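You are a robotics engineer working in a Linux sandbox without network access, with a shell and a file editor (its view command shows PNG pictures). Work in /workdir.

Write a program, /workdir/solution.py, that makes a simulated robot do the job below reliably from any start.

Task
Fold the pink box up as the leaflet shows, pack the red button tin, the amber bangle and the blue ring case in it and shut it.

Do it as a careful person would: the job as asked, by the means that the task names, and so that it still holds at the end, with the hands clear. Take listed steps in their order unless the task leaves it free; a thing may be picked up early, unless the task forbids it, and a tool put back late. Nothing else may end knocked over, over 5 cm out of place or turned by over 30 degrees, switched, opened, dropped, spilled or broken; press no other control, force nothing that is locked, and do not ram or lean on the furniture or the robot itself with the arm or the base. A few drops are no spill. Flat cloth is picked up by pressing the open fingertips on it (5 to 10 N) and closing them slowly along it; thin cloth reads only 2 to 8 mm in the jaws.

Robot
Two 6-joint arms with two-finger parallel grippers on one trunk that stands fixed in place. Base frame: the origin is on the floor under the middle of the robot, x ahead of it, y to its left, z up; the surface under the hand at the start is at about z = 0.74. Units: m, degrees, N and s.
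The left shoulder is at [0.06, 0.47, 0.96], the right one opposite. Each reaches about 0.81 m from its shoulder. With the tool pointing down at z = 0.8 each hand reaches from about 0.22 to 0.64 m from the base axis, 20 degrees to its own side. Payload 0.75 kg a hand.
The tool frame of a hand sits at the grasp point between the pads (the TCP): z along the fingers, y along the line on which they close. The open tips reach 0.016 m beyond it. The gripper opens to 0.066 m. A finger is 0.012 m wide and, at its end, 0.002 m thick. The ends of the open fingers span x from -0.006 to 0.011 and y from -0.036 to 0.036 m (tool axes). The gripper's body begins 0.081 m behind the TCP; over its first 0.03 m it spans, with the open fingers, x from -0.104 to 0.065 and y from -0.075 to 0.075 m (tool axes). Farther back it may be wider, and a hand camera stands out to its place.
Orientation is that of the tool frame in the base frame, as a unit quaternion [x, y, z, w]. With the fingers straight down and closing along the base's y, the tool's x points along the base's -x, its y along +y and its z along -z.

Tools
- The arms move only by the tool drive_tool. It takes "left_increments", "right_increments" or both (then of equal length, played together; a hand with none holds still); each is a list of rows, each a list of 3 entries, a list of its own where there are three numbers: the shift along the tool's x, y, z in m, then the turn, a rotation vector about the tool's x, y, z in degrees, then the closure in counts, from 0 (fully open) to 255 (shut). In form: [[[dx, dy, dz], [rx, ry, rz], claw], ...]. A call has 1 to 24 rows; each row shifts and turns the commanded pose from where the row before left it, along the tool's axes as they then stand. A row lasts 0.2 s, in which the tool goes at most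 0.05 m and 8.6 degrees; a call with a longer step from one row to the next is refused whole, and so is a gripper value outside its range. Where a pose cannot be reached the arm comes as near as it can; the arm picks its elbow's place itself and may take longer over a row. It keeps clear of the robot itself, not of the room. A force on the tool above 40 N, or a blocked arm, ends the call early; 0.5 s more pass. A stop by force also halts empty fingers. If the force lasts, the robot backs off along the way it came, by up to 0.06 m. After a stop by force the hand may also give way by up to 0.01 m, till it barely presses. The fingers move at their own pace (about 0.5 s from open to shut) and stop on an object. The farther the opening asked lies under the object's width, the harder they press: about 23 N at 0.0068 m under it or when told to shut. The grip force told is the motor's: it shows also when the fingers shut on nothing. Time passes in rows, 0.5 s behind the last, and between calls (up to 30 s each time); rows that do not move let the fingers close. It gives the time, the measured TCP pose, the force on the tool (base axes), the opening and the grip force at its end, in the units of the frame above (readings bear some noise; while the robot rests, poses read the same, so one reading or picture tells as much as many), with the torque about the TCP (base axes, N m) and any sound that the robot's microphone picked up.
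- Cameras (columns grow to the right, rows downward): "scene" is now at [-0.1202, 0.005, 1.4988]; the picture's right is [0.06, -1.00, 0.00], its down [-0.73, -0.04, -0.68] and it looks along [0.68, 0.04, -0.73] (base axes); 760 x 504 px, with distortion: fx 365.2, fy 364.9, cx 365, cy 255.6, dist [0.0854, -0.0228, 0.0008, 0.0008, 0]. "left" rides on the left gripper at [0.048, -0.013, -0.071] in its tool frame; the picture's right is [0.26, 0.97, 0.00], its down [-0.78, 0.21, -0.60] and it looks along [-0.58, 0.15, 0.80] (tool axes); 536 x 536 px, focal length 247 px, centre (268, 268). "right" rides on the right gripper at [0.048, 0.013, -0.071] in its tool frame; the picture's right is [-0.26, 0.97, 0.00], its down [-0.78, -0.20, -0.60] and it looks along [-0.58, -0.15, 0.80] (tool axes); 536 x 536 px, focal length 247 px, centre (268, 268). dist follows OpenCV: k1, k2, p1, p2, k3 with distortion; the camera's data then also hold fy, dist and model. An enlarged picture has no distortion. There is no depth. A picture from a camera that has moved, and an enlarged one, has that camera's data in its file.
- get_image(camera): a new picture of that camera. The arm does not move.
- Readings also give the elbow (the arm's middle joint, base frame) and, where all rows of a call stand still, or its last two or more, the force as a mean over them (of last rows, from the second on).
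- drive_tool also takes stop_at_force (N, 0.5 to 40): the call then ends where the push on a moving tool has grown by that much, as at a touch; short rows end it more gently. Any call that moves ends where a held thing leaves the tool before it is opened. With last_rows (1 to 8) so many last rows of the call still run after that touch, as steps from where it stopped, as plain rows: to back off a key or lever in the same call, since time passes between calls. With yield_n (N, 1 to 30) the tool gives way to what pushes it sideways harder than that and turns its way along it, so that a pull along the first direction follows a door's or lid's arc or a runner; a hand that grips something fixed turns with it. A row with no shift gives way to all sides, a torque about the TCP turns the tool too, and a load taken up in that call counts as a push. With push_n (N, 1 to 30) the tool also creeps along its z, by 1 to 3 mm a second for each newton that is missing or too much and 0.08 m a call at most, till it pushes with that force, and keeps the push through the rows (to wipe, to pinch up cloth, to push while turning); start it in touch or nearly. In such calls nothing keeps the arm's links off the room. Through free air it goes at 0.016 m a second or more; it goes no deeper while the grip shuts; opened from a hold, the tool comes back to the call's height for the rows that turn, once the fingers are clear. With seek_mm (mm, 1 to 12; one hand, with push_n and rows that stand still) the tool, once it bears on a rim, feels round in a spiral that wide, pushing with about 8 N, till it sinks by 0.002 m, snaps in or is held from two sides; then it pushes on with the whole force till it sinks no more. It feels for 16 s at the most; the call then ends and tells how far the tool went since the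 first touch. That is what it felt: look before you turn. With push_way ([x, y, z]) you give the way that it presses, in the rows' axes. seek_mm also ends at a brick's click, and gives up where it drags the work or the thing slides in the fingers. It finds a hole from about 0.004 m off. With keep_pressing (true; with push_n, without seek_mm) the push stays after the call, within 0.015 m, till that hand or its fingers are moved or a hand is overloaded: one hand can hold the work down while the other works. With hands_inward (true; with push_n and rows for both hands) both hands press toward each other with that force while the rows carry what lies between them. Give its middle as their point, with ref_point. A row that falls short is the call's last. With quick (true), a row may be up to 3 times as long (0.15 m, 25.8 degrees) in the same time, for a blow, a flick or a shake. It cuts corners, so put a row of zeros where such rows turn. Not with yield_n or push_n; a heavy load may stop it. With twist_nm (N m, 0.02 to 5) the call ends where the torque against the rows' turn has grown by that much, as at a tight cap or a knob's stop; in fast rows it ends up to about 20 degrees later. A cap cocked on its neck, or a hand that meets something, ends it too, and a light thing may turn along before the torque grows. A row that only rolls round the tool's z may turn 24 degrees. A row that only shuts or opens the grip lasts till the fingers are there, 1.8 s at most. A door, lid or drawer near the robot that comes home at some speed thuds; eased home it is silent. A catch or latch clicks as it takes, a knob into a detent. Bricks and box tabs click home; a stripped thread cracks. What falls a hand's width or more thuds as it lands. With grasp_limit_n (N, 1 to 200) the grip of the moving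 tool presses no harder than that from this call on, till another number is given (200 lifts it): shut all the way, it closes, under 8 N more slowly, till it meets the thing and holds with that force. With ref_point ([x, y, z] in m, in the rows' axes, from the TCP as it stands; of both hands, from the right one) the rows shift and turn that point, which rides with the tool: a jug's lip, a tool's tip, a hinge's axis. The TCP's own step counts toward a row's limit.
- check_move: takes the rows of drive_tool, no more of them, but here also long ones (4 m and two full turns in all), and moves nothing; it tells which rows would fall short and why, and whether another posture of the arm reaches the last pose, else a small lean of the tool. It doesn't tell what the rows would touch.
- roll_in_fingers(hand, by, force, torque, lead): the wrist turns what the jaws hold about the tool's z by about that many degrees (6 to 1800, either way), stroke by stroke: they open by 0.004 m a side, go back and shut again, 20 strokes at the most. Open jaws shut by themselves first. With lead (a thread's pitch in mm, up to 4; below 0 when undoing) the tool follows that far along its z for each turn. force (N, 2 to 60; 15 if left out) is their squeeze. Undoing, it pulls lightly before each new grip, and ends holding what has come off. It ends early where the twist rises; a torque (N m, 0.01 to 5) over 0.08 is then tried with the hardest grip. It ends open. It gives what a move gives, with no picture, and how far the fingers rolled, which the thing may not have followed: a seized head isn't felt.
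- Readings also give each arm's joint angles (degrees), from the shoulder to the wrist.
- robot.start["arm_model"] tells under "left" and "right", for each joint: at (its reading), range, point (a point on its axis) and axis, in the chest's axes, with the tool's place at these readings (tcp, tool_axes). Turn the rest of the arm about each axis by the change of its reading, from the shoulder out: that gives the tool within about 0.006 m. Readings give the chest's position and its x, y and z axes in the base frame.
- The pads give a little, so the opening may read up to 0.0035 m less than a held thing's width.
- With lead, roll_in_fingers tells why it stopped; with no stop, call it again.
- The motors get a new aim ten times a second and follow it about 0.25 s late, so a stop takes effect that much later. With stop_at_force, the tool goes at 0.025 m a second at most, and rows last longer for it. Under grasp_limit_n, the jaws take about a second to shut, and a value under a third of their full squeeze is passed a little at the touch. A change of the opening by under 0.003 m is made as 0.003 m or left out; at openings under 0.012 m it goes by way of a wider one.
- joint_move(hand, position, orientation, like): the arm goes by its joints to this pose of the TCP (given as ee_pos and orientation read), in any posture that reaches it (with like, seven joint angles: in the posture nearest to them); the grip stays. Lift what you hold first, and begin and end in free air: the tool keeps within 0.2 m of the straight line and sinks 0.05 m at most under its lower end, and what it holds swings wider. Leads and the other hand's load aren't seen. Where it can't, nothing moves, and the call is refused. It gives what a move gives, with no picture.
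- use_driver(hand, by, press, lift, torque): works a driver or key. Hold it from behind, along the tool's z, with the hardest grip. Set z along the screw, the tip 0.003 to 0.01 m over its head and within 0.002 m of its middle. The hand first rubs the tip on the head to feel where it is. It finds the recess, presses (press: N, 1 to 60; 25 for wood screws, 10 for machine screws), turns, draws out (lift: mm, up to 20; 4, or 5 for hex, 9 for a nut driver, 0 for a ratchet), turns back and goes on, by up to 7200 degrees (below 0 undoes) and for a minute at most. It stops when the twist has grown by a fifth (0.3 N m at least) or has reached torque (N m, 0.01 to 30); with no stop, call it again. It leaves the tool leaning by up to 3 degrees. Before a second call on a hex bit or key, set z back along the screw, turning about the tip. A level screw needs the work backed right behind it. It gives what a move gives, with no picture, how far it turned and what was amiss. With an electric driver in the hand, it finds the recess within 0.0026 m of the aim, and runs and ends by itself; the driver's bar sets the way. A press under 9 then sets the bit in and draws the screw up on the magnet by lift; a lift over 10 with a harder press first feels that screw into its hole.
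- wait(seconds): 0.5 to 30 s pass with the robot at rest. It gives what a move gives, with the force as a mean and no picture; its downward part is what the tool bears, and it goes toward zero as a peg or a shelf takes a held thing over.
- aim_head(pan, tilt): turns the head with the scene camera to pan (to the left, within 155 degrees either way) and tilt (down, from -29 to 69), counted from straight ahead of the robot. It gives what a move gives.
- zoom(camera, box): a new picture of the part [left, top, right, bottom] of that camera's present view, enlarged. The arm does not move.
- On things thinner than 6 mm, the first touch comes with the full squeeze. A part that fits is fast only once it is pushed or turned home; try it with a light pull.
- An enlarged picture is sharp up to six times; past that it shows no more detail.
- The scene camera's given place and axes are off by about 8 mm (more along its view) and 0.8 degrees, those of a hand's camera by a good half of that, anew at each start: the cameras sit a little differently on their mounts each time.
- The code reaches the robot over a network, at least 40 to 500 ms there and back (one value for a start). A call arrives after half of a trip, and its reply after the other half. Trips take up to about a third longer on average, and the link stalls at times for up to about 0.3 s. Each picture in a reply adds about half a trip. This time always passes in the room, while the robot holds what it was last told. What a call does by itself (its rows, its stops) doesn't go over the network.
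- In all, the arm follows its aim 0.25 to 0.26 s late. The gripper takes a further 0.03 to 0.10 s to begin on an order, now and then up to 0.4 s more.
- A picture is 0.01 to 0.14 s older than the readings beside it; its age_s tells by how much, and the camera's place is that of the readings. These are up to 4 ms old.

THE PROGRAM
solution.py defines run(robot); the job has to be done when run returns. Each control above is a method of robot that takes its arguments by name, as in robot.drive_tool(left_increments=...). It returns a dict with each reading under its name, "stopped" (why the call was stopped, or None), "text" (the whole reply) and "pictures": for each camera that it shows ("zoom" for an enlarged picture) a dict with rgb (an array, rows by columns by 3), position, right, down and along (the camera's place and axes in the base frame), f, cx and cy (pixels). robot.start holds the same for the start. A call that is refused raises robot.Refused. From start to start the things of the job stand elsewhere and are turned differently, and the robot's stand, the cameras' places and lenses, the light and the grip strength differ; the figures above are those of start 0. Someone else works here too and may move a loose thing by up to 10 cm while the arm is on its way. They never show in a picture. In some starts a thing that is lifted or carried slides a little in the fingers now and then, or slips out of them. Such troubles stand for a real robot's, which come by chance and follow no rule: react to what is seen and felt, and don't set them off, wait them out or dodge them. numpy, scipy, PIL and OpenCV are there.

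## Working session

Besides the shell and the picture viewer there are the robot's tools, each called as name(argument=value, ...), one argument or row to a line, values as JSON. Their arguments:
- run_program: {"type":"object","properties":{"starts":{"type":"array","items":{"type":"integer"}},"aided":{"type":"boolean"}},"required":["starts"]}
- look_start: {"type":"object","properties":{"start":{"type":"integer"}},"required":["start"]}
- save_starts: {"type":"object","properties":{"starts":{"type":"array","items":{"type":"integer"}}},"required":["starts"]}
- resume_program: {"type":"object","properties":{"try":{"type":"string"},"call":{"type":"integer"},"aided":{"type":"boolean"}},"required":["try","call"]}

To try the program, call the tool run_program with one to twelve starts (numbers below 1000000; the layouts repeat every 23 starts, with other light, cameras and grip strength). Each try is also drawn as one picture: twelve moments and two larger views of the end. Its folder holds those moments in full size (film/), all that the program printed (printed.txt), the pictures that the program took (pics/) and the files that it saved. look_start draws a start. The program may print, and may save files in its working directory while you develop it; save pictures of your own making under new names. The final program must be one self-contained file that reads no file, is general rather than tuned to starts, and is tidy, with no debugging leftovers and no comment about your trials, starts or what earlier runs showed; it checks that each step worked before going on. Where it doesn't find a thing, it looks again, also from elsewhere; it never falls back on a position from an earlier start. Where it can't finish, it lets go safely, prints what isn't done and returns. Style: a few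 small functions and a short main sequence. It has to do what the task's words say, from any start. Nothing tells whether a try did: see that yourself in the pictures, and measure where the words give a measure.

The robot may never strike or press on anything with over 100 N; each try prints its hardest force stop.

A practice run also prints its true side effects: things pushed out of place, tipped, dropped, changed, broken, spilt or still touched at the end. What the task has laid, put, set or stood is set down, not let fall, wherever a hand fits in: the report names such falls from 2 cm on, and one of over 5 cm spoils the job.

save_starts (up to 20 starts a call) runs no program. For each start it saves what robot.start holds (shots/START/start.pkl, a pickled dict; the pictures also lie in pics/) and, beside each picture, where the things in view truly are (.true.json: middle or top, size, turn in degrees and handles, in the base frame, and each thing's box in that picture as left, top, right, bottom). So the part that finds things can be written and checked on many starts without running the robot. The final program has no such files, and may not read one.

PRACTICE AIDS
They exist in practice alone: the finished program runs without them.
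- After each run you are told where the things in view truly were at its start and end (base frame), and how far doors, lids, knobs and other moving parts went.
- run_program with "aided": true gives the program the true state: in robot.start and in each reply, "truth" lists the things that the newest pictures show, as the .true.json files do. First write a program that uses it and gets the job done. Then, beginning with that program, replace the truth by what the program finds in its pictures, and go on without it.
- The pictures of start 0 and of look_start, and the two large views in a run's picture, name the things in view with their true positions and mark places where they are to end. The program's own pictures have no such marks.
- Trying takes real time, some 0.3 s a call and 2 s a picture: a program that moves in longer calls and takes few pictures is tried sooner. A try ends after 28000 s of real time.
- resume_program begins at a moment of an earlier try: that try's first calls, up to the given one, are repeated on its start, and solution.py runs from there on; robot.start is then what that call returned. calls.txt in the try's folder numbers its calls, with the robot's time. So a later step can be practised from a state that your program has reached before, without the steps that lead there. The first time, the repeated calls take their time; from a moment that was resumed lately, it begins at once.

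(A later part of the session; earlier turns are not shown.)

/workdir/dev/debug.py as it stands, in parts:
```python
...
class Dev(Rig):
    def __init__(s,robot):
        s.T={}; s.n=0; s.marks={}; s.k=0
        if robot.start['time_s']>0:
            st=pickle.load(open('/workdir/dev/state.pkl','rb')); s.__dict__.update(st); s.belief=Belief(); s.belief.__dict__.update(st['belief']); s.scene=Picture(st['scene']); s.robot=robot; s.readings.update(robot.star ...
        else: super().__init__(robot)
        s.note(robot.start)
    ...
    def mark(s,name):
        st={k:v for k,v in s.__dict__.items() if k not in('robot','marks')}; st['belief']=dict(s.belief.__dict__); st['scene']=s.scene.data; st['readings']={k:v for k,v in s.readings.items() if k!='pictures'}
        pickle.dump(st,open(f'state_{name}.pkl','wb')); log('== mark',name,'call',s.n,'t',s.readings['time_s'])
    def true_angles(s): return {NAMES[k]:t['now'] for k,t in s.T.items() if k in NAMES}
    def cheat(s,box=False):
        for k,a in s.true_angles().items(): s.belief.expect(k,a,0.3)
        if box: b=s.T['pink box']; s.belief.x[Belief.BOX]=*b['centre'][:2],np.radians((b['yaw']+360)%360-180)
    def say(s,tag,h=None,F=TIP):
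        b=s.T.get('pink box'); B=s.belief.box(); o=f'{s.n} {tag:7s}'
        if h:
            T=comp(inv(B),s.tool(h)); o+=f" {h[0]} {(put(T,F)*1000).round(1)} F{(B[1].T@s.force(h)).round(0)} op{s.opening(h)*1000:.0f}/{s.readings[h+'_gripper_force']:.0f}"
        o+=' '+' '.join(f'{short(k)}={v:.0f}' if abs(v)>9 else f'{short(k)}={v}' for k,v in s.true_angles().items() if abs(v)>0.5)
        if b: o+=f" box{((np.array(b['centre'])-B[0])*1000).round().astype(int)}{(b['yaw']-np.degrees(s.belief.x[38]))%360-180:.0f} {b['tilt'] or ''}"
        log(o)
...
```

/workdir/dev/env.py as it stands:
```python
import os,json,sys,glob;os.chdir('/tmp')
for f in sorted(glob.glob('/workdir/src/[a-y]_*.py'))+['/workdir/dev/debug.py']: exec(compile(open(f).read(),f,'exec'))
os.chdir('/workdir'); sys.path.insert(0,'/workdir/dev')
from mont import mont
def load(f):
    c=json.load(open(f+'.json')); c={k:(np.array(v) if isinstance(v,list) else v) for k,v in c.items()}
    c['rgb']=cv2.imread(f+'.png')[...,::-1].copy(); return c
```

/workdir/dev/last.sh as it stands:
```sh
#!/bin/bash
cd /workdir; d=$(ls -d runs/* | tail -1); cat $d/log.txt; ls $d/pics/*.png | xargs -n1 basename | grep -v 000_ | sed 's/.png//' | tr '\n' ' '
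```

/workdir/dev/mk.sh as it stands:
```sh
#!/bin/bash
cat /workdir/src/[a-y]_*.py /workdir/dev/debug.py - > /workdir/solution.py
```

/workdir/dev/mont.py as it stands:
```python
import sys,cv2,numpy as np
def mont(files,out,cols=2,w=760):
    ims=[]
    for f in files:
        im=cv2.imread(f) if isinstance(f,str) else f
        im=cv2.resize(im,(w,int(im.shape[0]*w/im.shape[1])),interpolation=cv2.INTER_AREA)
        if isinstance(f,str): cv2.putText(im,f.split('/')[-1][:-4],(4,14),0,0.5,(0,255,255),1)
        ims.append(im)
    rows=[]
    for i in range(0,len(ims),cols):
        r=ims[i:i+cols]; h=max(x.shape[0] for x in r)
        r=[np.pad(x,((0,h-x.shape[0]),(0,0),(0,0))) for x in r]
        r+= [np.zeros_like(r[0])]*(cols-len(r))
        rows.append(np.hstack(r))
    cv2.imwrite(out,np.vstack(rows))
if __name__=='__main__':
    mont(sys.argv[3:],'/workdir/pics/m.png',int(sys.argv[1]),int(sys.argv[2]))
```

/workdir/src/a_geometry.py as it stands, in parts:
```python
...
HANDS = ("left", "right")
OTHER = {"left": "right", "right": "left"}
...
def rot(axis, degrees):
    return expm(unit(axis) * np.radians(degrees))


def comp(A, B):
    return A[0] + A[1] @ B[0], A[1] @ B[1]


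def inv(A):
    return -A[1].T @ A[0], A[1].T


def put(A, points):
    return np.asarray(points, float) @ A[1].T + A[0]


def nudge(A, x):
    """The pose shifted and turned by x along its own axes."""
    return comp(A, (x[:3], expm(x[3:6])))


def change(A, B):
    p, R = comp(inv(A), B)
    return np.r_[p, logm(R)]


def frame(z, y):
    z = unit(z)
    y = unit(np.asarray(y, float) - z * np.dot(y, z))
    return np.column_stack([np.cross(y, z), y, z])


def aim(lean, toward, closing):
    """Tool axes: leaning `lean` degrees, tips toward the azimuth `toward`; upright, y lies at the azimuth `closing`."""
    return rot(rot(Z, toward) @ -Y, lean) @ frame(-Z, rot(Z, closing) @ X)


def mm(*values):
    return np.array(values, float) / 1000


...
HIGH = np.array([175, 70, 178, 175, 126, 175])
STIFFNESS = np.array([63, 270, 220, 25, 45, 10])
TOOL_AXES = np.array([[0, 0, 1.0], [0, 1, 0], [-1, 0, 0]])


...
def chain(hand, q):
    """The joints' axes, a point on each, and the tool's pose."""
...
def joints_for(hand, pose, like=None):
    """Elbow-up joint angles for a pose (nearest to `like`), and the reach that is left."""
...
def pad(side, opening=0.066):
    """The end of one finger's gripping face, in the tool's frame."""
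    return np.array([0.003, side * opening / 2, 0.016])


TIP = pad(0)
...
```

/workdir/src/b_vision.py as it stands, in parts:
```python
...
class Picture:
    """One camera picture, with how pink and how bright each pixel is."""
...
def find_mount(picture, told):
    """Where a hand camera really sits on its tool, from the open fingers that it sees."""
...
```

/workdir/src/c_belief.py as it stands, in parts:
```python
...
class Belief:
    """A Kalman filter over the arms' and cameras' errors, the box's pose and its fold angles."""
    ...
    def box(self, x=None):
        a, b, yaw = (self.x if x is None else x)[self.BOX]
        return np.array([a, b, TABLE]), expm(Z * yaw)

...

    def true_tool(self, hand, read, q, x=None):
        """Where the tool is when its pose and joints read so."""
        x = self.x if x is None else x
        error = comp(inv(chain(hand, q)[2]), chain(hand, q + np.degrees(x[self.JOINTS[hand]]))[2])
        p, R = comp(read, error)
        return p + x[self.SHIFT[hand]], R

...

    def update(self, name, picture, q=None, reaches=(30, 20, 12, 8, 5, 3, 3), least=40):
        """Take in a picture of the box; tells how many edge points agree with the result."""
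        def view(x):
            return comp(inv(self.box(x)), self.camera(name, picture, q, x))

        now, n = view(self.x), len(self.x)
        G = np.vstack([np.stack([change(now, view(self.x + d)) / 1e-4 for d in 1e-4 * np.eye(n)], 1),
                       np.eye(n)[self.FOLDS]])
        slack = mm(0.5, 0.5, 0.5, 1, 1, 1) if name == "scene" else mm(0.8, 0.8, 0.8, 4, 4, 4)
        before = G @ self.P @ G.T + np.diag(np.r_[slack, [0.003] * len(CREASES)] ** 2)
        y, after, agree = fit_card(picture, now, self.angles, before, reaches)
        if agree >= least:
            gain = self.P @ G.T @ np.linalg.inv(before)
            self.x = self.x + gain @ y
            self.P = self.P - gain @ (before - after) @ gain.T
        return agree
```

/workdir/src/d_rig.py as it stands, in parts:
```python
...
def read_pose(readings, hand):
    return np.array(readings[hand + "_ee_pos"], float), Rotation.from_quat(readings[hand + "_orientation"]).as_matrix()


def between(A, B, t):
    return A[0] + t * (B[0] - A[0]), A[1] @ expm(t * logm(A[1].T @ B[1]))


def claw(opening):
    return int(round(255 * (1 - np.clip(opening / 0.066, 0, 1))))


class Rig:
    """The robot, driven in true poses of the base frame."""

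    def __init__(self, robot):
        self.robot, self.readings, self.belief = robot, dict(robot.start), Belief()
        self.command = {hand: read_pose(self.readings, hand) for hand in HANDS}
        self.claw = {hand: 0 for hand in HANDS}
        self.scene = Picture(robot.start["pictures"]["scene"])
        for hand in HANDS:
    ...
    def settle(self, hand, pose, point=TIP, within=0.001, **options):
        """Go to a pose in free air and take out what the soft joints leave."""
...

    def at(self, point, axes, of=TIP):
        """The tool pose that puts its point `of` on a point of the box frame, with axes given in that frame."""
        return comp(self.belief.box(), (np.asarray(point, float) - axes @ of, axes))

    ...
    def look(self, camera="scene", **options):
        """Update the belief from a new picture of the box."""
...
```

```bash
cd /workdir && python3 - <<'E'
import re
s=open('src/c_belief.py').read()
a=s.index('    def true_tool('); b=s.index('    def update(')
s=s[:a]+'''    def tool(self, hand, q, x=None):
        """Where the tool is when its joints read so."""
        x = self.x if x is None else x
        p, R = chain(hand, q + np.degrees(x[self.JOINTS[hand]]))[2]
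        return p + x[self.SHIFT[hand]], R

    def joints(self, hand, pose, like):
        """What the joints read when the tool is truly at a pose."""
        q = joints_for(hand, (pose[0] - self.x[self.SHIFT[hand]], pose[1]), like)[0]
        return q - np.degrees(self.x[self.JOINTS[hand]])

    def camera(self, name, picture, q=None, x=None):
        """The true pose of the camera that took a picture."""
        x = self.x if x is None else x
        pose = picture.pose if name == "scene" else comp(self.tool(name, q, x), self.mount[name])
        return nudge(pose, x[self.CAMERA[name]])

'''+s[b:]
open('src/c_belief.py','w').write(s)
s=open('src/d_rig.py').read()
a=s.index('class Rig:'); b=s.index('    def at(self')
s=s[:a]+'''def lead(hand, q, drag):
    """How far the joints' aims must lead them, against their friction and the arm's weight."""
    points = chain(hand, q)[1]
    out = np.linalg.norm((points[4] - points[0])[:2]) - 0.4
    return drag * [0.09, 0.7 + 2.1 * out, 0.43, 0.18, 0.18, 0.23] + [0, -0.3 - 1.9 * out, 0, 0, 0, 0]


class Arm:
    """What one arm was last asked for: a true pose, a push and the tool's point that gives it."""

    def __init__(self, pose):
        self.pose, self.push, self.point, self.command = pose, np.zeros(3), TIP, pose
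        self.q, self.drag, self.trim, self.claw = None, np.zeros(6), np.zeros(6), 0


class Rig:
    """The robot, driven in true poses of the base frame."""

    def __init__(self, robot):
        self.robot, self.readings, self.belief = robot, dict(robot.start), Belief()
        self.scene = Picture(robot.start["pictures"]["scene"])
        self.arms = {hand: Arm(read_pose(self.readings, hand)) for hand in HANDS}
        for hand, arm in self.arms.items():
            picture = Picture(robot.start["pictures"][hand])
            self.belief.mount[hand] = find_mount(picture, comp(inv(arm.pose), picture.pose))
            self.anchor(hand)

    def call(self, control, **arguments):
        reply = getattr(self.robot, control)(**arguments)
        self.readings.update(reply)
        return reply

    def joints(self, hand):
        told = np.delete(np.array(self.readings[hand + "_joint angles"], float), 2)
        return joints_for(hand, read_pose(self.readings, hand), told)[0]

    def tool(self, hand):
        return self.belief.tool(hand, self.joints(hand))

    def force(self, hand):
        return np.array(self.readings[hand + "_force"], float)

    def opening(self, hand):
        return self.readings[hand + "_opening"]

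    def restart(self, hand, command):
        arm = self.arms[hand]
        arm.command, arm.pose, arm.q = command, self.tool(hand), self.joints(hand)
        arm.push, arm.drag, arm.trim = np.zeros(3), np.zeros(6), np.zeros(6)

    def anchor(self, hand):
        """Send the arm to where it is, so that its commanded pose is known."""
        p, R = read_pose(self.readings, hand)
        self.call("joint_move", hand=hand, position=p.tolist(), orientation=Rotation.from_matrix(R).as_quat().tolist())
        self.restart(hand, (p, R))

    def command(self, hand, pose, push, point):
        """The pose to command so that the tool comes to a true pose and its point pushes with that force."""
        arm = self.arms[hand]
        q = self.belief.joints(hand, pose, arm.q)
        axes, points, tool = chain(hand, q)
        q = q + np.degrees(np.cross(axes, put(tool, point) - points) @ push / STIFFNESS)
        arm.drag = np.clip(arm.drag + (q - arm.q) / 0.08, -1, 1)
        arm.q, arm.pose, arm.push, arm.point = q, pose, push, point
        return chain(hand, q + lead(hand, q, arm.drag) + arm.trim)[2]

    def plan(self, hand, poses, push=(0, 0, 0), point=TIP, step=0.025, turn=7.0):
        """The commands through these poses; `push` is one force to end with, or one for each pose."""
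        arm, way = self.arms[hand], []
        for pose, force in zip(poses, np.broadcast_to(np.array(push, float), (len(poses), 3))):
            start, before, d = arm.pose, arm.push, change(arm.pose, pose)
            n = int(np.ceil(max(np.linalg.norm(d[:3]) / step, np.degrees(np.linalg.norm(d[3:])) / turn,
                                np.linalg.norm(force - before) / 4, 1e-9)))
            way += [self.command(hand, between(start, pose, t), before + t * (force - before), point)
                    for t in np.arange(1, n + 1) / n]
        return way

    def drive(self, hand, way, opening=None, rest=1, **options):
        """Play commands and rest for some rows; tells whether it got through unstopped."""
        arm = self.arms[hand]
        poses = [arm.command]
        for pose in way:
            last, d = poses[-1], change(poses[-1], pose)
            n = int(np.ceil(max(np.linalg.norm(d[:3]) / 0.049, np.degrees(np.linalg.norm(d[3:])) / 8.5, 1e-9)))
            poses += [between(last, pose, i / n) for i in range(1, n + 1)]
        poses += poses[-1:] * rest
        arm.claw = arm.claw if opening is None else claw(opening)
        for i in range(0, len(poses) - 1, 24):
            steps = [change(a, b) for a, b in zip(poses[i:i + 24], poses[i + 1:])]
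            reply = self.call("drive_tool", **options, **{hand + "_increments": [
                [d[:3].tolist(), np.degrees(d[3:]).tolist(), arm.claw] for d in steps]})
            if reply["stopped"]:
                self.restart(hand, read_pose(reply, hand))
                return False
        arm.command = poses[-1]
        return True

    def move(self, hand, poses, opening=None, push=(0, 0, 0), point=TIP, step=0.025, turn=7.0, rest=1, **options):
        return self.drive(hand, self.plan(hand, poses, push, point, step, turn), opening, rest, **options)

    def grip(self, hand, opening, **options):
        return self.drive(hand, [], opening, **options)

    def shift(self, hand, by, **options):
        p, R = self.arms[hand].pose
        return self.move(hand, [(p + by, R)], **options)

'''+s[b:]
open('src/d_rig.py','w').write(s)
s=open('dev/debug.py').read()
s=s.replace("st['belief']=dict(s.belief.__dict__);","st['belief']=dict(s.belief.__dict__); st['arms']={h:dict(a.__dict__) for h,a in s.arms.items()};")
s=s.replace("s.robot=robot; s.readings.update","s.arms={h:Arm(None) for h in HANDS}; [s.arms[h].__dict__.update(st['arms'][h]) for h in HANDS]; s.robot=robot; s.readings.update")
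open('dev/debug.py','w').write(s)
E
dev/mk.sh <<'E'
def main(g):
    rng=np.random.default_rng(2); D=[]
    for h,s in (('right',-1),('left',1)):
        o=OTHER[h]; g.move(o,[(np.array([0.28,-0.42*s,1.02]),aim(0,0,90))])
        for i in range(16):
            while 1:
                T=np.array([rng.uniform(.28,.48),s*rng.uniform(-.1,.2),rng.uniform(.82,.86)]),aim(rng.uniform(0,30),s*rng.uniform(-150,0),90+rng.uniform(-70,70))
                q,l=joints_for(h,T,g.joints(h))
                if l>0.025 and q[4]>25: break
            T0=T
            for k in range(6):
                if k: T=nudge(T0,np.r_[rng.normal(0,.004,3),rng.normal(0,.01,3)])
                g.move(h,[T],rest=2); a=g.arms[h]
                D.append((h,k,T,g.tool(h),g.joints(h),a.q,a.drag,g.force(h)))
    pickle.dump(D,open('D.pkl','wb'))
E
```

```text
(no output)
```

run_program(
  starts=[5],
  aided=true,
)

```text
start 5: the program ran to its end; ended at 333 s after 196 calls; force stops 0; side effects: none; picture: runs/016_start5/film.png
truly, at the start (base frame, m): pink box middle [0.416, -0.016, 0.741], turned 178.0 degrees; red button tin middle [0.443, 0.259, 0.749], turned -97.0 degrees; pink box inside top [0.416, -0.017, 0.742], turned 178.0 degrees; amber bangle middle [0.56, 0.279, 0.749], turned -93.0 degrees; blue ring case middle [0.59, 0.191, 0.752], turned 130.0 degrees; pink box right side middle [0.303, -0.012, 0.741], turned to -0.0 degrees (shut 90.0, open 0.0); pink box right back ear middle [0.3, -0.114, 0.741], turned to 0.0 degrees (shut 90.0, open 0.0); pink box inner wall middle [0.421, 0.144, 0.741], turned to -0.0 degrees (shut 90.0, open 0.0); small folded orange t-shirt middle [0.44, 0.485, 0.771], turned -89.0 degrees; pink box wall top middle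 [0.42, 0.115, 0.741], turned to -0.0 degrees (shut 90.0, open 0.0); pink box right front ear middle [0.307, 0.09, 0.741], turned to -0.0 degrees (shut 90.0, open 0.0); pink box back wall middle [0.412, -0.118, 0.741], turned to -0.0 degrees (shut 90.0, open 0.0); pink box right lid wing middle [0.307, -0.215, 0.741], turned to 0.0 degrees (shut 90.0, open 0.0); small folded blue t-shirt middle [0.443, 0.489, 0.75], turned -91.0 degrees; pink box front wall middle [0.419, 0.086, 0.741], turned to -0.0 degrees (shut 90.0, open 0.0); pink box lid middle [0.409, -0.215, 0.741], turned to 0.0 degrees (shut 90.0, open 0.0)
truly, at the end (base frame, m): pink box middle [0.416, -0.016, 0.741], turned 178.0 degrees; red button tin middle [0.443, 0.259, 0.749], turned -97.0 degrees; pink box inside top [0.416, -0.017, 0.742], turned 178.0 degrees; amber bangle middle [0.56, 0.279, 0.749], turned -93.0 degrees; blue ring case middle [0.59, 0.191, 0.752], turned 130.0 degrees; pink box right front ear middle [0.307, 0.09, 0.741], turned to -0.0 degrees (shut 90.0, open 0.0); pink box wall top middle [0.42, 0.115, 0.741], turned to -0.0 degrees (shut 90.0, open 0.0); pink box front wall middle [0.419, 0.086, 0.741], turned to -0.0 degrees (shut 90.0, open 0.0); pink box inner wall middle [0.421, 0.144, 0.741], turned to -0.0 degrees (shut 90.0, open 0.0); pink box right side middle [0.303, -0.012, 0.741], turned to -0.0 degrees (shut 90.0, open 0.0); pink box right back ear middle [0.3, -0.114, 0.741], turned to 0.0 degrees (shut 90.0, open 0.0); pink box left front ear middle [0.531, 0.083, 0.741], turned to -0.0 degrees (shut 90.0, open 0.0); pink box back wall middle [0.412, -0.118, 0.741], turned to -0.0 degrees (shut 90.0, open 0.0); pink box left side middle [0.528, -0.019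, 0.741], turned to -0.0 degrees (shut 90.0, open 0.0); pink box lid flap middle [0.406, -0.308, 0.741], turned to 0.0 degrees (shut 90.0, open 0.0); pink box left back ear middle [0.525, -0.121, 0.741], turned to 0.0 degrees (shut 90.0, open 0.0)
truly, parts that move: pink box right side turns from 90 (shut) to 0 (open) degrees: -0 at the start, -0 to -0 on the way, -0 at the end; pink box right back ear turns from 90 (shut) to 0 (open) degrees: 0 at the start, 0 to 0 on the way, 0 at the end; pink box inner wall turns from 90 (shut) to 0 (open) degrees: -0 at the start, -0 to -0 on the way, -0 at the end; pink box wall top turns from 90 (shut) to 0 (open) degrees: -0 at the start, -0 to -0 on the way, -0 at the end; pink box right front ear turns from 90 (shut) to 0 (open) degrees: -0 at the start, -0 to -0 on the way, -0 at the end; pink box back wall turns from 90 (shut) to 0 (open) degrees: -0 at the start, -0 to -0 on the way, -0 at the end; pink box right lid wing turns from 90 (shut) to 0 (open) degrees: 0 at the start, 0 to 0 on the way, 0 at the end; pink box front wall turns from 90 (shut) to 0 (open) degrees: -0 at the start, -0 to -0 on the way, -0 at the end
```

```bash
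cd /workdir && dev/last.sh; cat > dev/t6.py <<'E'
exec(open('/workdir/dev/env.py').read())
np.set_printoptions(precision=2,suppress=True)
D=pickle.load(open(sorted(glob.glob('runs/*/D.pkl'))[-1],'rb'))
for hand in HANDS:
    DD=[d for d in D if d[0]==hand]
    E=np.array([(d[3][0]-d[2][0])*1000 for d in DD]); k=np.array([d[1] for d in DD]); print(hand,'err',E.mean(0),E[k==0].std(0),E[k>0].std(0))
    dq=np.array([d[5]-d[4]+lead(hand,d[5],d[6]) for d in DD]); s=np.array([d[6] for d in DD])
    P=[chain(hand,d[4]) for d in DD]; L=np.array([np.linalg.norm((p[1][4]-p[1][0])[:2])-0.4 for p in P]); L3=np.array([np.linalg.norm((p[1][4]-p[1][2])[:2])-0.25 for p in P])
    G=np.array([np.cross(p[0],p[2][0]-p[1])@-Z for p in P]); G[:,1]-=0.45; G[:,2]-=0.3
    for j in range(6):
        A=np.c_[s[:,j],np.ones(len(s)),s[:,j]*L,L,s[:,j]*G[:,j],G[:,j]] if j==1 else np.c_[s[:,j],np.ones(len(s)),s[:,j]*G[:,j],G[:,j]] if j in (2,3,4) else np.c_[s[:,j],np.ones(len(s))]
        c=np.linalg.lstsq(A,dq[:,j],rcond=None)[0]; print(j+1,c,(A@c-dq[:,j]).std().round(2), 'now',np.std([d[5][j]-d[4][j] for d in DD]).round(2))
E
python3 dev/t6.py
```

```text
== mark end call 196 t 333.2
left err [-2.85  3.25 -9.01] [0.9  0.85 2.05] [0.9  0.99 1.66]
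1 [ 0.09 -0.04] 0.1 now 0.1
2 [ 0.74 -0.96  2.25 -3.19 -0.68  0.58] 0.13 now 0.14
3 [ 0.34 -0.54 -0.94 -2.29] 0.24 now 0.26
4 [ 0.17  0.03  0.24 -2.62] 0.16 now 0.18
5 [ 0.23 -0.   -1.36  1.27] 0.24 now 0.24
6 [ 0.2  -0.03] 0.21 now 0.22
right err [-2.77 -3.36 -8.56] [0.54 0.79 1.73] [0.93 0.82 1.83]
1 [ 0.12 -0.03] 0.1 now 0.11
2 [ 0.73 -0.96  1.63 -0.33  0.15 -1.89] 0.14 now 0.15
3 [ 0.49 -0.56  1.54 -2.33] 0.24 now 0.25
4 [ 0.12  0.   -0.2  -2.54] 0.22 now 0.25
5 [ 0.16  0.07  0.39 -1.02] 0.21 now 0.22
6 [ 0.16 -0.11] 0.27 now 0.28
```

```bash
cd /workdir && python3 - <<'E'
s=open('src/d_rig.py').read()
a=s.index('def lead('); b=s.index('class Arm:')
s=s[:a]+s[b:]
a=s.index('        axes, points, tool = chain(hand, q)'); b=s.index('    def plan(')
s=s[:a]+'''        axes, points, tool = chain(hand, q)
        levers = np.cross(axes, put(tool, point) - points)
        q = q + np.degrees(levers @ push / STIFFNESS)
        arm.drag = np.clip(arm.drag + (q - arm.q) / 0.08, -1, 1)
        arm.trim = arm.trim * np.exp(-abs(q - arm.q) / 10)
        arm.q, arm.pose, arm.push, arm.point = q, pose, push, point
        friction = np.array([0.1, -1.6 * levers[1, 2], 0.42, 0.15, 0.18, 0.18])
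        return chain(hand, q + arm.drag * friction + SAG * levers[:, 2] + arm.trim)[2]

'''+s[b:]
b=s.index('    def at(self')
s=s[:b]+'''    def settle(self, hand, poses, within=0.0008, point=TIP, **options):
        """Go through poses in free air and take out what the soft joints leave at the last."""
        arm = self.arms[hand]
        self.move(hand, poses, rest=2, **options)
        for _ in range(3):
            if np.linalg.norm(put(arm.pose, point) - put(self.tool(hand), point)) < within:
                break
            arm.trim, arm.q = arm.trim + np.clip(0.7 * (arm.q - self.joints(hand)), -0.5, 0.5), self.joints(hand)
            self.move(hand, [arm.pose])

'''+s[b:]
open('src/d_rig.py','w').write(s)
s=open('src/a_geometry.py').read()
s=s.replace("STIFFNESS = np.array([63, 270, 220, 25, 45, 10])\n","STIFFNESS = np.array([63, 270, 220, 25, 45, 10])\nSAG = np.array([0, 2.15, 1.85, 2.6, 0, 0])\n")
open('src/a_geometry.py','w').write(s)
E
cat >> dev/debug.py <<'E'
def calibrate(g):
    g.cheat(True)
    g.move('left',[(np.array([0.28,0.3,1.0]),aim(0,0,90))]); g.move('right',[(np.array([0.28,-0.4,1.0]),aim(0,0,90))],rest=2)
    n=[g.look(reaches=(40,30,20,12,8,5,3,3))]
    for h,s in(('right',-1),('left',1)):
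        for p,R in(([-70,60*s,110],aim(15,-90*s,90)),([-50,40*s,90],aim(35,-110*s,90-50*s)),([20,50*s,80],aim(25,-20*s,90-90*s))):
            g.move(h,[g.at(mm(*p),R)],rest=3); n.append(g.look(h,reaches=(50,40,30,20,12,8,5,3,3)))
        g.move(h,[(np.array([0.3,0.3*s,0.95]),aim(0,0,90))])
    g.say(f'cal{n}'); g.mark('cal')
E
dev/mk.sh <<'E'
def main(g):
    calibrate(g)
    h='left'; T=g.at(mm(0,45,2),aim(45,-90,0),pad(0))
    g.move(h,[(T[0]+0.04*Z,T[1])]); g.settle(h,[(T[0]+0.004*Z,T[1])]); g.say('over',h); g.move(h,[T],push=-20*Z,rest=2); g.say('hold',h)
    g.mark('held')
    h='right'; F=pad(1); R=aim(6,0,180); B=g.belief.box()[1]; v=0
    g.move(h,[g.at(mm(-145,v,50),R,F)]); g.settle(h,[g.at(mm(-142,v,4),R,F)],point=F); g.say('over',h,F)
    g.move(h,[g.at(mm(-142,v,0),R,F)],push=-3*Z,point=F); g.say('down',h,F)
    g.move(h,[g.at(mm(-138,v,0),R,F)],push=-2*Z+7*B[:,0],point=F); g.say('push',h,F)
    for a in (0,3,6,10,15,20,30,40,50,60,70,80,90):
        d=rot(Y,a)@-X
        g.move(h,[g.at(mm(-86.3,v,0)+0.052*d,R,F)],push=-(7 if a<35 else 4 if a<55 else 0)*B@d+1*Z,point=F); g.say(f'a{a}',h,F)
    g.picture(h)
    g.shift(h,B@mm(-30,0,10),rest=2); g.say('off',h,F)
E
```

```text
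(no output)
```

run_program(
  starts=[5],
  aided=true,
)

```text
start 5: the program ran to its end; ended at 83 s after 46 calls; force stops 1, the hardest at 44 N; side effects: flat box is still touched; picture: runs/017_start5/film.png
truly, at the start (base frame, m): pink box middle [0.416, -0.016, 0.741], turned 178.0 degrees; red button tin middle [0.443, 0.259, 0.749], turned -97.0 degrees; pink box inside top [0.416, -0.017, 0.742], turned 178.0 degrees; amber bangle middle [0.56, 0.279, 0.749], turned -93.0 degrees; blue ring case middle [0.59, 0.191, 0.752], turned 130.0 degrees; pink box right side middle [0.303, -0.012, 0.741], turned to -0.0 degrees (shut 90.0, open 0.0); pink box right back ear middle [0.3, -0.114, 0.741], turned to 0.0 degrees (shut 90.0, open 0.0); pink box inner wall middle [0.421, 0.144, 0.741], turned to -0.0 degrees (shut 90.0, open 0.0); small folded orange t-shirt middle [0.44, 0.485, 0.771], turned -89.0 degrees; pink box wall top middle [0.42, 0.115, 0.741], turned to -0.0 degrees (shut 90.0, open 0.0); pink box right front ear middle [0.307, 0.09, 0.741], turned to -0.0 degrees (shut 90.0, open 0.0); pink box back wall middle [0.412, -0.118, 0.741], turned to -0.0 degrees (shut 90.0, open 0.0); pink box right lid wing middle [0.307, -0.215, 0.741], turned to 0.0 degrees (shut 90.0, open 0.0); small folded blue t-shirt middle [0.443, 0.489, 0.75], turned -91.0 degrees; pink box front wall middle [0.419, 0.086, 0.741], turned to -0.0 degrees (shut 90.0, open 0.0); pink box lid middle [0.409, -0.215, 0.741], turned to 0.0 degrees (shut 90.0, open 0.0)
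truly, at the end (base frame, m): pink box middle [0.449, -0.012, 0.741], turned -176.0 degrees; red button tin middle [0.443, 0.259, 0.749], turned -97.0 degrees; pink box inside top [0.449, -0.014, 0.743], turned -176.0 degrees; amber bangle middle [0.56, 0.279, 0.749], turned -93.0 degrees; blue ring case middle [0.59, 0.191, 0.752], turned 130.0 degrees; pink box front wall middle [0.442, 0.089, 0.741], turned to -0.0 degrees (shut 90.0, open 0.0); pink box right side middle [0.337, -0.02, 0.741], turned to 0.1 degrees (shut 90.0, open 0.0); pink box wall top middle [0.441, 0.118, 0.741], turned to -0.0 degrees (shut 90.0, open 0.0); pink box right front ear middle [0.33, 0.082, 0.741], turned to 0.0 degrees (shut 90.0, open 0.0); pink box inner wall middle [0.439, 0.147, 0.741], turned to 0.0 degrees (shut 90.0, open 0.0); pink box right back ear middle [0.344, -0.121, 0.741], turned to 0.0 degrees (shut 90.0, open 0.0); pink box left front ear middle [0.555, 0.097, 0.741], turned to 0.0 degrees (shut 90.0, open 0.0); pink box left side middle [0.562, -0.005, 0.741], turned to -0.0 degrees (shut 90.0, open 0.0); pink box back wall middle [0.456, -0.114, 0.741], turned to -0.0 degrees (shut 90.0, open 0.0); pink box left back ear middle [0.568, -0.106, 0.741], turned to 0.0 degrees (shut 90.0, open 0.0); pink box right lid wing middle [0.36, -0.222, 0.741], turned to 0.0 degrees (shut 90.0, open 0.0)
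truly, parts that move: pink box right side turns from 90 (shut) to 0 (open) degrees: -0 at the start, -0 to 0.1 on the way, 0.1 at the end; pink box right back ear turns from 90 (shut) to 0 (open) degrees: 0 at the start, 0 to 0 on the way, 0 at the end; pink box inner wall turns from 90 (shut) to 0 (open) degrees: -0 at the start, -0 to -0 on the way, 0 at the end; pink box wall top turns from 90 (shut) to 0 (open) degrees: -0 at the start, -0 to -0 on the way, -0 at the end; pink box right front ear turns from 90 (shut) to 0 (open) degrees: -0 at the start, -0 to -0 on the way, 0 at the end; pink box back wall turns from 90 (shut) to 0 (open) degrees: -0 at the start, -0 to -0 on the way, -0 at the end; pink box right lid wing turns from 90 (shut) to 0 (open) degrees: 0 at the start, 0 to 0 on the way, 0 at the end; pink box front wall turns from 90 (shut) to 0 (open) degrees: -0 at the start, -0 to -0 on the way, -0 at the end
```

```bash
cd /workdir && dev/last.sh
```

```text
19 cal[488, 260, 193, 164, 249, 243, 243]  box[-3  1  1]0 
== mark cal call 19 t 42.1
24 over    l [ 0.1 45.   6.7] F[-3.  2.  5.] op66/0  box[-3  1  1]0 
   STOP 25 stopped in row 7 (left hand): the force on the tool passed its limit at 44 N (the readings are from after the 
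25 hold    l [ 0.4 44.6  6.6] F[-1.  1.  4.] op66/0  box[-3  1  1]0 
== mark held call 25 t 54.0
29 over    r [-142.1    0.2    4.2] F[-2. -2.  0.] op66/0  box[-3  1  1]0 
30 down    r [-142.7   -0.7   -1.3] F[-0.  0. 10.] op66/0  box[-3  1  1]0 
31 push    r [-106.1  -10.6   -1.1] F[-3. -4.  2.] op66/0  box[29  4  1]6 
32 a0      r [-105.2   -9.5    0.2] F[-1.  0. -3.] op66/0  box[30  5  1]6 
33 a3      r [-103.8   -7.6    5.2] F[ 2.  4. -2.] op66/0  box[30  5  1]6 
34 a6      r [-103.4   -7.1    8.1] F[ 2.  4. -2.] op66/0  box[30  5  1]6 
35 a10     r [-105.1  -10.3    8.7] F[-0.  1. -3.] op66/0  box[30  5  1]6 
36 a15     r [-104.2   -8.8   13.7] F[ 2.  3. -2.] op66/0  box[30  5  1]6 
37 a20     r [-104.2   -9.9   17.4] F[ 1.  2. -3.] op66/0  box[30  5  1]6 
38 a30     r [-103.3  -11.2   22.3] F[ 0. -0. -2.] op66/0  box[30  5  1]6 
39 a40     r [-112.7   -5.8   30.5] F[ 0.  0. -2.] op66/0  box[30  5  1]6 
40 a50     r [-109.1   -5.9   35.4] F[-1. -0. -3.] op66/0  box[30  5  1]6 
41 a60     r [-113.6   -0.1   43.3] F[ 1.  0. -3.] op66/0  box[30  5  1]6 
42 a70     r [-105.    -0.2   48.7] F[-2. -4.  0.] op66/0  box[30  5  1]6 
43 a80     r [-96.7   0.6  51.2] F[-2. -5.  1.] op66/0  box[30  5  1]6 
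44 a90     r [-87.4  -0.6  51.2] F[-2. -3.  1.] op66/0  box[30  5  1]6 
46 off     r [-119.7    0.2   59. ] F[ 3.  6. -1.] op66/0  box[30  5  1]6 
== mark end call 46 t 83.2
006_zoom 009_right 011_right 014_right 018_left 020_left 023_left 057_right 
```

```bash
cd /workdir && cp runs/017_start5/state_cal.pkl dev/state.pkl && dev/mk.sh <<'E'
def main(g):
    h='left'; T=g.at(mm(30,55,2),aim(32,-90,180),pad(0))
    g.move(h,[(T[0]+0.04*Z,T[1])]); g.settle(h,[(T[0]+0.004*Z,T[1])]); g.say('over',h); g.move(h,[T],push=-20*Z,rest=2); g.say('hold',h)
    h='right'; F=pad(1); R=aim(6,0,180); B=g.belief.box()[1]; v=20
    g.move(h,[g.at(mm(-145,v,50),R,F)]); g.settle(h,[g.at(mm(-142,v,4),R,F)],point=F); g.say('over',h,F)
    g.move(h,[g.at(mm(-142,v,0),R,F)],push=-1*Z,point=F); g.say('down',h,F)
    g.move(h,[g.at(mm(-138,v,0),R,F)],push=-1*Z+6*B[:,0],point=F); g.say('push',h,F)
    for a in (0,3,6,10,15,20,30,40,50,60,70,80,90):
        d=rot(Y,a)@-X
        g.move(h,[g.at(mm(-86.3,v,0)+0.052*d,R,F)],push=-(6 if a<35 else 3 if a<55 else 0)*B@d,point=F); g.say(f'a{a}',h,F)
    g.picture(h)
    g.shift(h,B@mm(-30,0,10),rest=2); g.say('off',h,F)
E
```

```text
(no output)
```

resume_program(
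  try="017_start5",
  call=19,
  aided=true,
)

```text
start 5: the program ran to its end; ended at 81 s after 25 calls; force stops 0; side effects: flat box is still touched; picture: runs/018_start5/film.png
truly, at the start (base frame, m): pink box middle [0.416, -0.016, 0.741], turned 178.0 degrees; red button tin middle [0.443, 0.259, 0.749], turned -97.0 degrees; pink box inside top [0.416, -0.017, 0.742], turned 178.0 degrees; amber bangle middle [0.56, 0.279, 0.749], turned -93.0 degrees; blue ring case middle [0.59, 0.191, 0.752], turned 130.0 degrees; pink box right side middle [0.303, -0.012, 0.741], turned to -0.0 degrees (shut 90.0, open 0.0); pink box right back ear middle [0.3, -0.114, 0.741], turned to 0.0 degrees (shut 90.0, open 0.0); pink box inner wall middle [0.421, 0.144, 0.741], turned to -0.0 degrees (shut 90.0, open 0.0); small folded orange t-shirt middle [0.44, 0.485, 0.771], turned -89.0 degrees; pink box wall top middle [0.42, 0.115, 0.741], turned to -0.0 degrees (shut 90.0, open 0.0); pink box right front ear middle [0.307, 0.09, 0.741], turned to -0.0 degrees (shut 90.0, open 0.0); pink box back wall middle [0.412, -0.118, 0.741], turned to -0.0 degrees (shut 90.0, open 0.0); pink box right lid wing middle [0.307, -0.215, 0.741], turned to 0.0 degrees (shut 90.0, open 0.0); small folded blue t-shirt middle [0.443, 0.489, 0.75], turned -91.0 degrees; pink box front wall middle [0.419, 0.086, 0.741], turned to -0.0 degrees (shut 90.0, open 0.0); pink box lid middle [0.409, -0.215, 0.741], turned to 0.0 degrees (shut 90.0, open 0.0)
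truly, at the end (base frame, m): pink box middle [0.416, -0.016, 0.741], turned 178.0 degrees; red button tin middle [0.443, 0.259, 0.749], turned -97.0 degrees; pink box inside top [0.416, -0.017, 0.742], turned 178.0 degrees; amber bangle middle [0.56, 0.279, 0.749], turned -93.0 degrees; blue ring case middle [0.59, 0.191, 0.752], turned 130.0 degrees; pink box front wall middle [0.419, 0.086, 0.741], turned to 0.0 degrees (shut 90.0, open 0.0); pink box wall top middle [0.42, 0.115, 0.741], turned to -0.0 degrees (shut 90.0, open 0.0); pink box right side middle [0.303, -0.012, 0.741], turned to 0.0 degrees (shut 90.0, open 0.0); pink box left front ear middle [0.531, 0.083, 0.741], turned to 0.0 degrees (shut 90.0, open 0.0); pink box inner wall middle [0.421, 0.144, 0.741], turned to -0.0 degrees (shut 90.0, open 0.0); pink box left side middle [0.529, -0.019, 0.741], turned to 0.0 degrees (shut 90.0, open 0.0); pink box right front ear middle [0.307, 0.09, 0.741], turned to 0.0 degrees (shut 90.0, open 0.0); pink box right back ear middle [0.301, -0.114, 0.741], turned to 0.0 degrees (shut 90.0, open 0.0); pink box back wall middle [0.413, -0.118, 0.741], turned to 0.0 degrees (shut 90.0, open 0.0); pink box right lid wing middle [0.308, -0.216, 0.741], turned to 0.0 degrees (shut 90.0, open 0.0); pink box lid middle [0.41, -0.215, 0.741], turned to -0.0 degrees (shut 90.0, open 0.0)
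truly, parts that move: pink box right side turns from 90 (shut) to 0 (open) degrees: -0 at the start, -0 to 9.7 on the way, 0 at the end; pink box right back ear turns from 90 (shut) to 0 (open) degrees: 0 at the start, 0 to 0 on the way, 0 at the end; pink box inner wall turns from 90 (shut) to 0 (open) degrees: -0 at the start, -0 to -0 on the way, -0 at the end; pink box wall top turns from 90 (shut) to 0 (open) degrees: -0 at the start, -0 to -0 on the way, -0 at the end; pink box right front ear turns from 90 (shut) to 0 (open) degrees: -0 at the start, -0 to -0 on the way, 0 at the end; pink box back wall turns from 90 (shut) to 0 (open) degrees: -0 at the start, -0 to -0 on the way, 0 at the end; pink box right lid wing turns from 90 (shut) to 0 (open) degrees: 0 at the start, 0 to 0 on the way, 0 at the end; pink box front wall turns from 90 (shut) to 0 (open) degrees: -0 at the start, -0 to -0 on the way, 0 at the end
```

```bash
cd /workdir && dev/last.sh
```

```text
22 over    l [30.  54.8  6.1] F[ 3. -3. -3.] op66/0  box[-3  1  1]0 
23 hold    l [29.9 56.   5.3] F[-0.  0. 34.] op66/0  box[-3  1  1]0 
27 over    r [-142.7   19.9    4.2] F[ 0.  1. -1.] op66/0  box[-3  1  1]0 
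28 down    r [-142.2   20.9    0.4] F[ 0. -1.  2.] op66/0  box[-3  1  1]0 
29 push    r [-137.3   19.    -0.9] F[-11.  -5.   4.] op66/0  box[-3  1  1]0 
30 a0      r [-137.3   19.3   -0.8] F[-9. -1. -2.] op66/1  box[-3  1  1]0 
31 a3      r [-137.3   19.3   -0.4] F[-7.  1. -3.] op66/0  box[-3  1  1]0 
32 a6      r [-137.2   19.3    1.9] F[-7.  2. -2.] op66/0 near=3.0 box[-3  1  1]0 
33 a10     r [-137.    19.3    4.9] F[-6.  1. -3.] op66/0 near=6.4 box[-3  1  1]0 
34 a15     r [-136.2   19.4    7.9] F[-7.  1. -3.] op66/0 near=10 box[-3  1  1]0 
35 a20     r [-104.1    7.7   15.9] F[ 0.  0. -2.] op66/0  box[-3  1  1]0 
36 a30     r [-104.3    8.5   21.7] F[-0. -1. -2.] op66/0  box[-3  1  1]0 
37 a40     r [-114.4   14.2   29.3] F[ 1.  0. -3.] op66/0  box[-3  1  1]0 
38 a50     r [-109.5   15.7   38.5] F[-0. -2. -1.] op66/0  box[-3  1  1]0 
39 a60     r [-110.8   19.8   47. ] F[-1. -3. -1.] op66/0  box[-3  1  1]0 
40 a70     r [-104.3   20.4   49.3] F[-2. -5. -0.] op66/0  box[-3  1  1]0 
41 a80     r [-94.3  19.4  51.6] F[-2. -5.  1.] op66/0  box[-3  1  1]0 
42 a90     r [-86.6  19.6  51.9] F[-3. -5. -0.] op66/0  box[-3  1  1]0 
44 off     r [-116.9   20.5   61.2] F[ 3.  7. -2.] op66/0  box[-3  1  1]0 
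== mark end call 44 t 80.7
056_right 
```

```bash
cd /workdir && dev/mk.sh <<'E'
def main(g):
    h='left'; T=g.at(mm(30,55,5),aim(32,-90,180),pad(0))
    g.move(h,[(T[0]+0.04*Z,T[1])]); g.settle(h,[(T[0]+0.004*Z,T[1])]); g.move(h,[T],push=-20*Z,rest=2); g.say('hold',h)
    h='right'; F=pad(1); R=aim(6,0,180); B=g.belief.box()[1]; v=20
    for N in (13,):
      g.move(h,[g.at(mm(-145,v,50),R,F)]); g.settle(h,[g.at(mm(-142,v,4),R,F)],point=F); g.say('over',h,F)
      g.move(h,[g.at(mm(-142,v,0),R,F)],push=-1*Z,point=F); g.say('down',h,F)
      g.move(h,[g.at(mm(-138,v,0),R,F)],push=N*B[:,0],point=F); g.say('push',h,F)
      for a in (0,5,10,13,16,19,22,26,30,35,40,50,60,70,80,90):
        d=rot(Y,a)@-X
        g.move(h,[g.at(mm(-86.3,v,0)+0.052*d,R,F)],push=-(N if a<35 else 5 if a<55 else 0)*B@d,point=F); g.say(f'a{a}',h,F)
        if a>10 and g.true_angles()['near']<3: break
      g.shift(h,B@mm(-30,0,10),rest=2); g.say('off',h,F)
E
```

```text
(no output)
```

resume_program(
  try="017_start5",
  call=19,
  aided=true,
)

```text
start 5: the program ran to its end; ended at 72 s after 17 calls; force stops 0; side effects: flat box is still touched; picture: runs/019_start5/film.png
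truly, at the start (base frame, m): pink box middle [0.416, -0.016, 0.741], turned 178.0 degrees; red button tin middle [0.443, 0.259, 0.749], turned -97.0 degrees; pink box inside top [0.416, -0.017, 0.742], turned 178.0 degrees; amber bangle middle [0.56, 0.279, 0.749], turned -93.0 degrees; blue ring case middle [0.59, 0.191, 0.752], turned 130.0 degrees; pink box right side middle [0.303, -0.012, 0.741], turned to -0.0 degrees (shut 90.0, open 0.0); pink box right back ear middle [0.3, -0.114, 0.741], turned to 0.0 degrees (shut 90.0, open 0.0); pink box inner wall middle [0.421, 0.144, 0.741], turned to -0.0 degrees (shut 90.0, open 0.0); small folded orange t-shirt middle [0.44, 0.485, 0.771], turned -89.0 degrees; pink box wall top middle [0.42, 0.115, 0.741], turned to -0.0 degrees (shut 90.0, open 0.0); pink box right front ear middle [0.307, 0.09, 0.741], turned to -0.0 degrees (shut 90.0, open 0.0); pink box back wall middle [0.412, -0.118, 0.741], turned to -0.0 degrees (shut 90.0, open 0.0); pink box right lid wing middle [0.307, -0.215, 0.741], turned to 0.0 degrees (shut 90.0, open 0.0); small folded blue t-shirt middle [0.443, 0.489, 0.75], turned -91.0 degrees; pink box front wall middle [0.419, 0.086, 0.741], turned to -0.0 degrees (shut 90.0, open 0.0); pink box lid middle [0.409, -0.215, 0.741], turned to 0.0 degrees (shut 90.0, open 0.0)
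truly, at the end (base frame, m): pink box middle [0.431, -0.011, 0.741], turned -178.0 degrees; red button tin middle [0.443, 0.259, 0.749], turned -97.0 degrees; pink box inside top [0.431, -0.013, 0.742], turned -178.0 degrees; amber bangle middle [0.56, 0.279, 0.749], turned -93.0 degrees; blue ring case middle [0.59, 0.191, 0.752], turned 130.0 degrees; pink box front wall middle [0.427, 0.091, 0.741], turned to 0.0 degrees (shut 90.0, open 0.0); pink box right side middle [0.318, -0.015, 0.742], turned to 0.7 degrees (shut 90.0, open 0.0); pink box wall top middle [0.426, 0.12, 0.741], turned to 0.0 degrees (shut 90.0, open 0.0); pink box right front ear middle [0.315, 0.087, 0.742], turned to 0.0 degrees (shut 90.0, open 0.0); pink box left front ear middle [0.54, 0.095, 0.741], turned to 0.1 degrees (shut 90.0, open 0.0); pink box inner wall middle [0.425, 0.148, 0.741], turned to 0.0 degrees (shut 90.0, open 0.0); pink box left side middle [0.544, -0.007, 0.741], turned to 0.1 degrees (shut 90.0, open 0.0); pink box right back ear middle [0.322, -0.117, 0.742], turned to 0.0 degrees (shut 90.0, open 0.0); pink box back wall middle [0.435, -0.113, 0.741], turned to 0.0 degrees (shut 90.0, open 0.0); pink box left back ear middle [0.547, -0.109, 0.741], turned to 0.0 degrees (shut 90.0, open 0.0); pink box right lid wing middle [0.336, -0.218, 0.741], turned to 0.0 degrees (shut 90.0, open 0.0)
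truly, parts that move: pink box right side turns from 90 (shut) to 0 (open) degrees: -0 at the start, -0 to 0.7 on the way, 0.7 at the end; pink box right back ear turns from 90 (shut) to 0 (open) degrees: 0 at the start, 0 to 0 on the way, 0 at the end; pink box inner wall turns from 90 (shut) to 0 (open) degrees: -0 at the start, -0 to -0 on the way, 0 at the end; pink box wall top turns from 90 (shut) to 0 (open) degrees: -0 at the start, -0 to -0 on the way, 0 at the end; pink box right front ear turns from 90 (shut) to 0 (open) degrees: -0 at the start, -0 to -0 on the way, 0 at the end; pink box back wall turns from 90 (shut) to 0 (open) degrees: -0 at the start, -0 to -0 on the way, 0 at the end; pink box right lid wing turns from 90 (shut) to 0 (open) degrees: 0 at the start, 0 to 0 on the way, 0 at the end; pink box front wall turns from 90 (shut) to 0 (open) degrees: -0 at the start, -0 to -0 on the way, 0 at the end
```

```bash
cd /workdir && dev/last.sh
```

```text
25 hold    l [29.2 56.2  5.1] F[ 2. -3. 31.] op66/0  box[-3  1  1]0 
29 over    r [-141.7   19.5    3.6] F[-0.  1. -1.] op66/0  box[-3  1  1]0 
30 down    r [-140.8   21.5    1.6] F[1. 0. 2.] op66/0  box[-3  1  1]0 
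31 push    r [-62.8  -7.6   5.4] F[ 1. -4.  1.] op66/0 near=0.7 box[12  6  1]4 
32 a0      r [-68.8  -3.    5.5] F[-0.  0. -0.] op66/0 near=0.7 box[12  6  1]4 
33 a5      r [-69.7  -5.2   7. ] F[ 3.  5. -3.] op66/0 near=0.7 box[12  6  1]4 
34 a10     r [-69.3  -5.2  10.4] F[ 2.  3. -2.] op66/0 near=0.7 box[12  6  1]4 
35 a13     r [-70.8  -6.4  11.3] F[ 0.  0. -2.] op66/0 near=0.7 box[12  6  1]4 
36 off     r [-168.5   20.    20.6] F[ 2.  4. -1.] op66/0 near=0.7 box[12  6  1]4 
== mark end call 36 t 72.0ls: cannot access 'runs/019_start5/pics/*.png': No such file or directory
basename: missing operand
Try 'basename --help' for more information.
```

```bash
cd /workdir && dev/mk.sh <<'E'
def main(g):
    h='right'; v=-40; op=0.066
    def P(b,u,z,op): return g.at(mm(u,v,z),aim(b,180,180),pad(-1,op))
    g.move(h,[P(-2.5,-76.5,40,op)]); g.settle(h,[P(-2.5,-76.5,6,op)]); g.say('over',h,pad(1))
    g.move(h,[P(-2.5,-76.5,2.5,op)],push=-5*Z,point=pad(0.3)); g.say('down',h,pad(1)); g.say('down',h,pad(-1))
    g.grip(h,0,grasp_limit_n=7,rest=2); op=g.opening(h); g.say('shut',h,pad(1,op)); g.say('shut',h,pad(-1,op))
    u=put(comp(inv(g.belief.box()),g.tool(h)),pad(-1,op))[0]*1000
    for b in (-2,0,3,6,10,15,20,25,30,35,40,45,50,40,30,20,10,0):
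        g.move(h,[P(b,u,2,op)],push=-18*Z,point=pad(-1,op)); op=g.opening(h); g.say(f'b{b}',h,pad(1,op))
        if op<0.04: break
    g.grip(h,0.066); g.shift(h,0.05*Z,rest=2); g.say('off',h)
E
```

```text
(no output)
```

resume_program(
  try="017_start5",
  call=19,
  aided=true,
)

```text
start 5: the program ran to its end; ended at 86 s after 24 calls; force stops 0; side effects: none; picture: runs/020_start5/film.png
truly, at the start (base frame, m): pink box middle [0.416, -0.016, 0.741], turned 178.0 degrees; red button tin middle [0.443, 0.259, 0.749], turned -97.0 degrees; pink box inside top [0.416, -0.017, 0.742], turned 178.0 degrees; amber bangle middle [0.56, 0.279, 0.749], turned -93.0 degrees; blue ring case middle [0.59, 0.191, 0.752], turned 130.0 degrees; pink box right side middle [0.303, -0.012, 0.741], turned to -0.0 degrees (shut 90.0, open 0.0); pink box right back ear middle [0.3, -0.114, 0.741], turned to 0.0 degrees (shut 90.0, open 0.0); pink box inner wall middle [0.421, 0.144, 0.741], turned to -0.0 degrees (shut 90.0, open 0.0); small folded orange t-shirt middle [0.44, 0.485, 0.771], turned -89.0 degrees; pink box wall top middle [0.42, 0.115, 0.741], turned to -0.0 degrees (shut 90.0, open 0.0); pink box right front ear middle [0.307, 0.09, 0.741], turned to -0.0 degrees (shut 90.0, open 0.0); pink box back wall middle [0.412, -0.118, 0.741], turned to -0.0 degrees (shut 90.0, open 0.0); pink box right lid wing middle [0.307, -0.215, 0.741], turned to 0.0 degrees (shut 90.0, open 0.0); small folded blue t-shirt middle [0.443, 0.489, 0.75], turned -91.0 degrees; pink box front wall middle [0.419, 0.086, 0.741], turned to -0.0 degrees (shut 90.0, open 0.0); pink box lid middle [0.409, -0.215, 0.741], turned to 0.0 degrees (shut 90.0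, open 0.0)
truly, at the end (base frame, m): pink box middle [0.424, -0.015, 0.741], turned 178.0 degrees; red button tin middle [0.443, 0.259, 0.749], turned -97.0 degrees; pink box inside top [0.424, -0.017, 0.743], turned 178.0 degrees; amber bangle middle [0.56, 0.279, 0.749], turned -93.0 degrees; blue ring case middle [0.59, 0.191, 0.752], turned 130.0 degrees; pink box right side middle [0.312, -0.012, 0.749], turned to 17.2 degrees (shut 90.0, open 0.0); pink box right back ear middle [0.309, -0.113, 0.749], turned to 0.0 degrees (shut 90.0, open 0.0); pink box right front ear middle [0.316, 0.09, 0.749], turned to 0.0 degrees (shut 90.0, open 0.0); pink box back wall middle [0.42, -0.117, 0.741], turned to 0.0 degrees (shut 90.0, open 0.0); pink box right lid wing middle [0.315, -0.215, 0.742], turned to 1.1 degrees (shut 90.0, open 0.0); pink box front wall middle [0.427, 0.087, 0.741], turned to 0.2 degrees (shut 90.0, open 0.0); pink box wall top middle [0.428, 0.116, 0.741], turned to -0.0 degrees (shut 90.0, open 0.0); pink box lid middle [0.417, -0.215, 0.741], turned to -0.0 degrees (shut 90.0, open 0.0); pink box inner wall middle [0.429, 0.144, 0.742], turned to -0.0 degrees (shut 90.0, open 0.0); pink box left side middle [0.536, -0.019, 0.741], turned to -0.0 degrees (shut 90.0, open 0.0); pink box left back ear middle [0.533, -0.12, 0.741], turned to 0.0 degrees (shut 90.0, open 0.0)
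truly, parts that move: pink box right side turns from 90 (shut) to 0 (open) degrees: -0 at the start, -0 to 48.5 on the way, 17.2 at the end; pink box right back ear turns from 90 (shut) to 0 (open) degrees: 0 at the start, 0 to 0 on the way, 0 at the end; pink box inner wall turns from 90 (shut) to 0 (open) degrees: -0 at the start, -0 to -0 on the way, -0 at the end; pink box wall top turns from 90 (shut) to 0 (open) degrees: -0 at the start, -0 to -0 on the way, -0 at the end; pink box right front ear turns from 90 (shut) to 0 (open) degrees: -0 at the start, -0 to -0 on the way, 0 at the end; pink box back wall turns from 90 (shut) to 0 (open) degrees: -0 at the start, -0 to 2.6 on the way, 0 at the end; pink box right lid wing turns from 90 (shut) to 0 (open) degrees: 0 at the start, 0 to 1.1 on the way, 1.1 at the end; pink box front wall turns from 90 (shut) to 0 (open) degrees: -0 at the start, -0 to 0.2 on the way, 0.2 at the end
```

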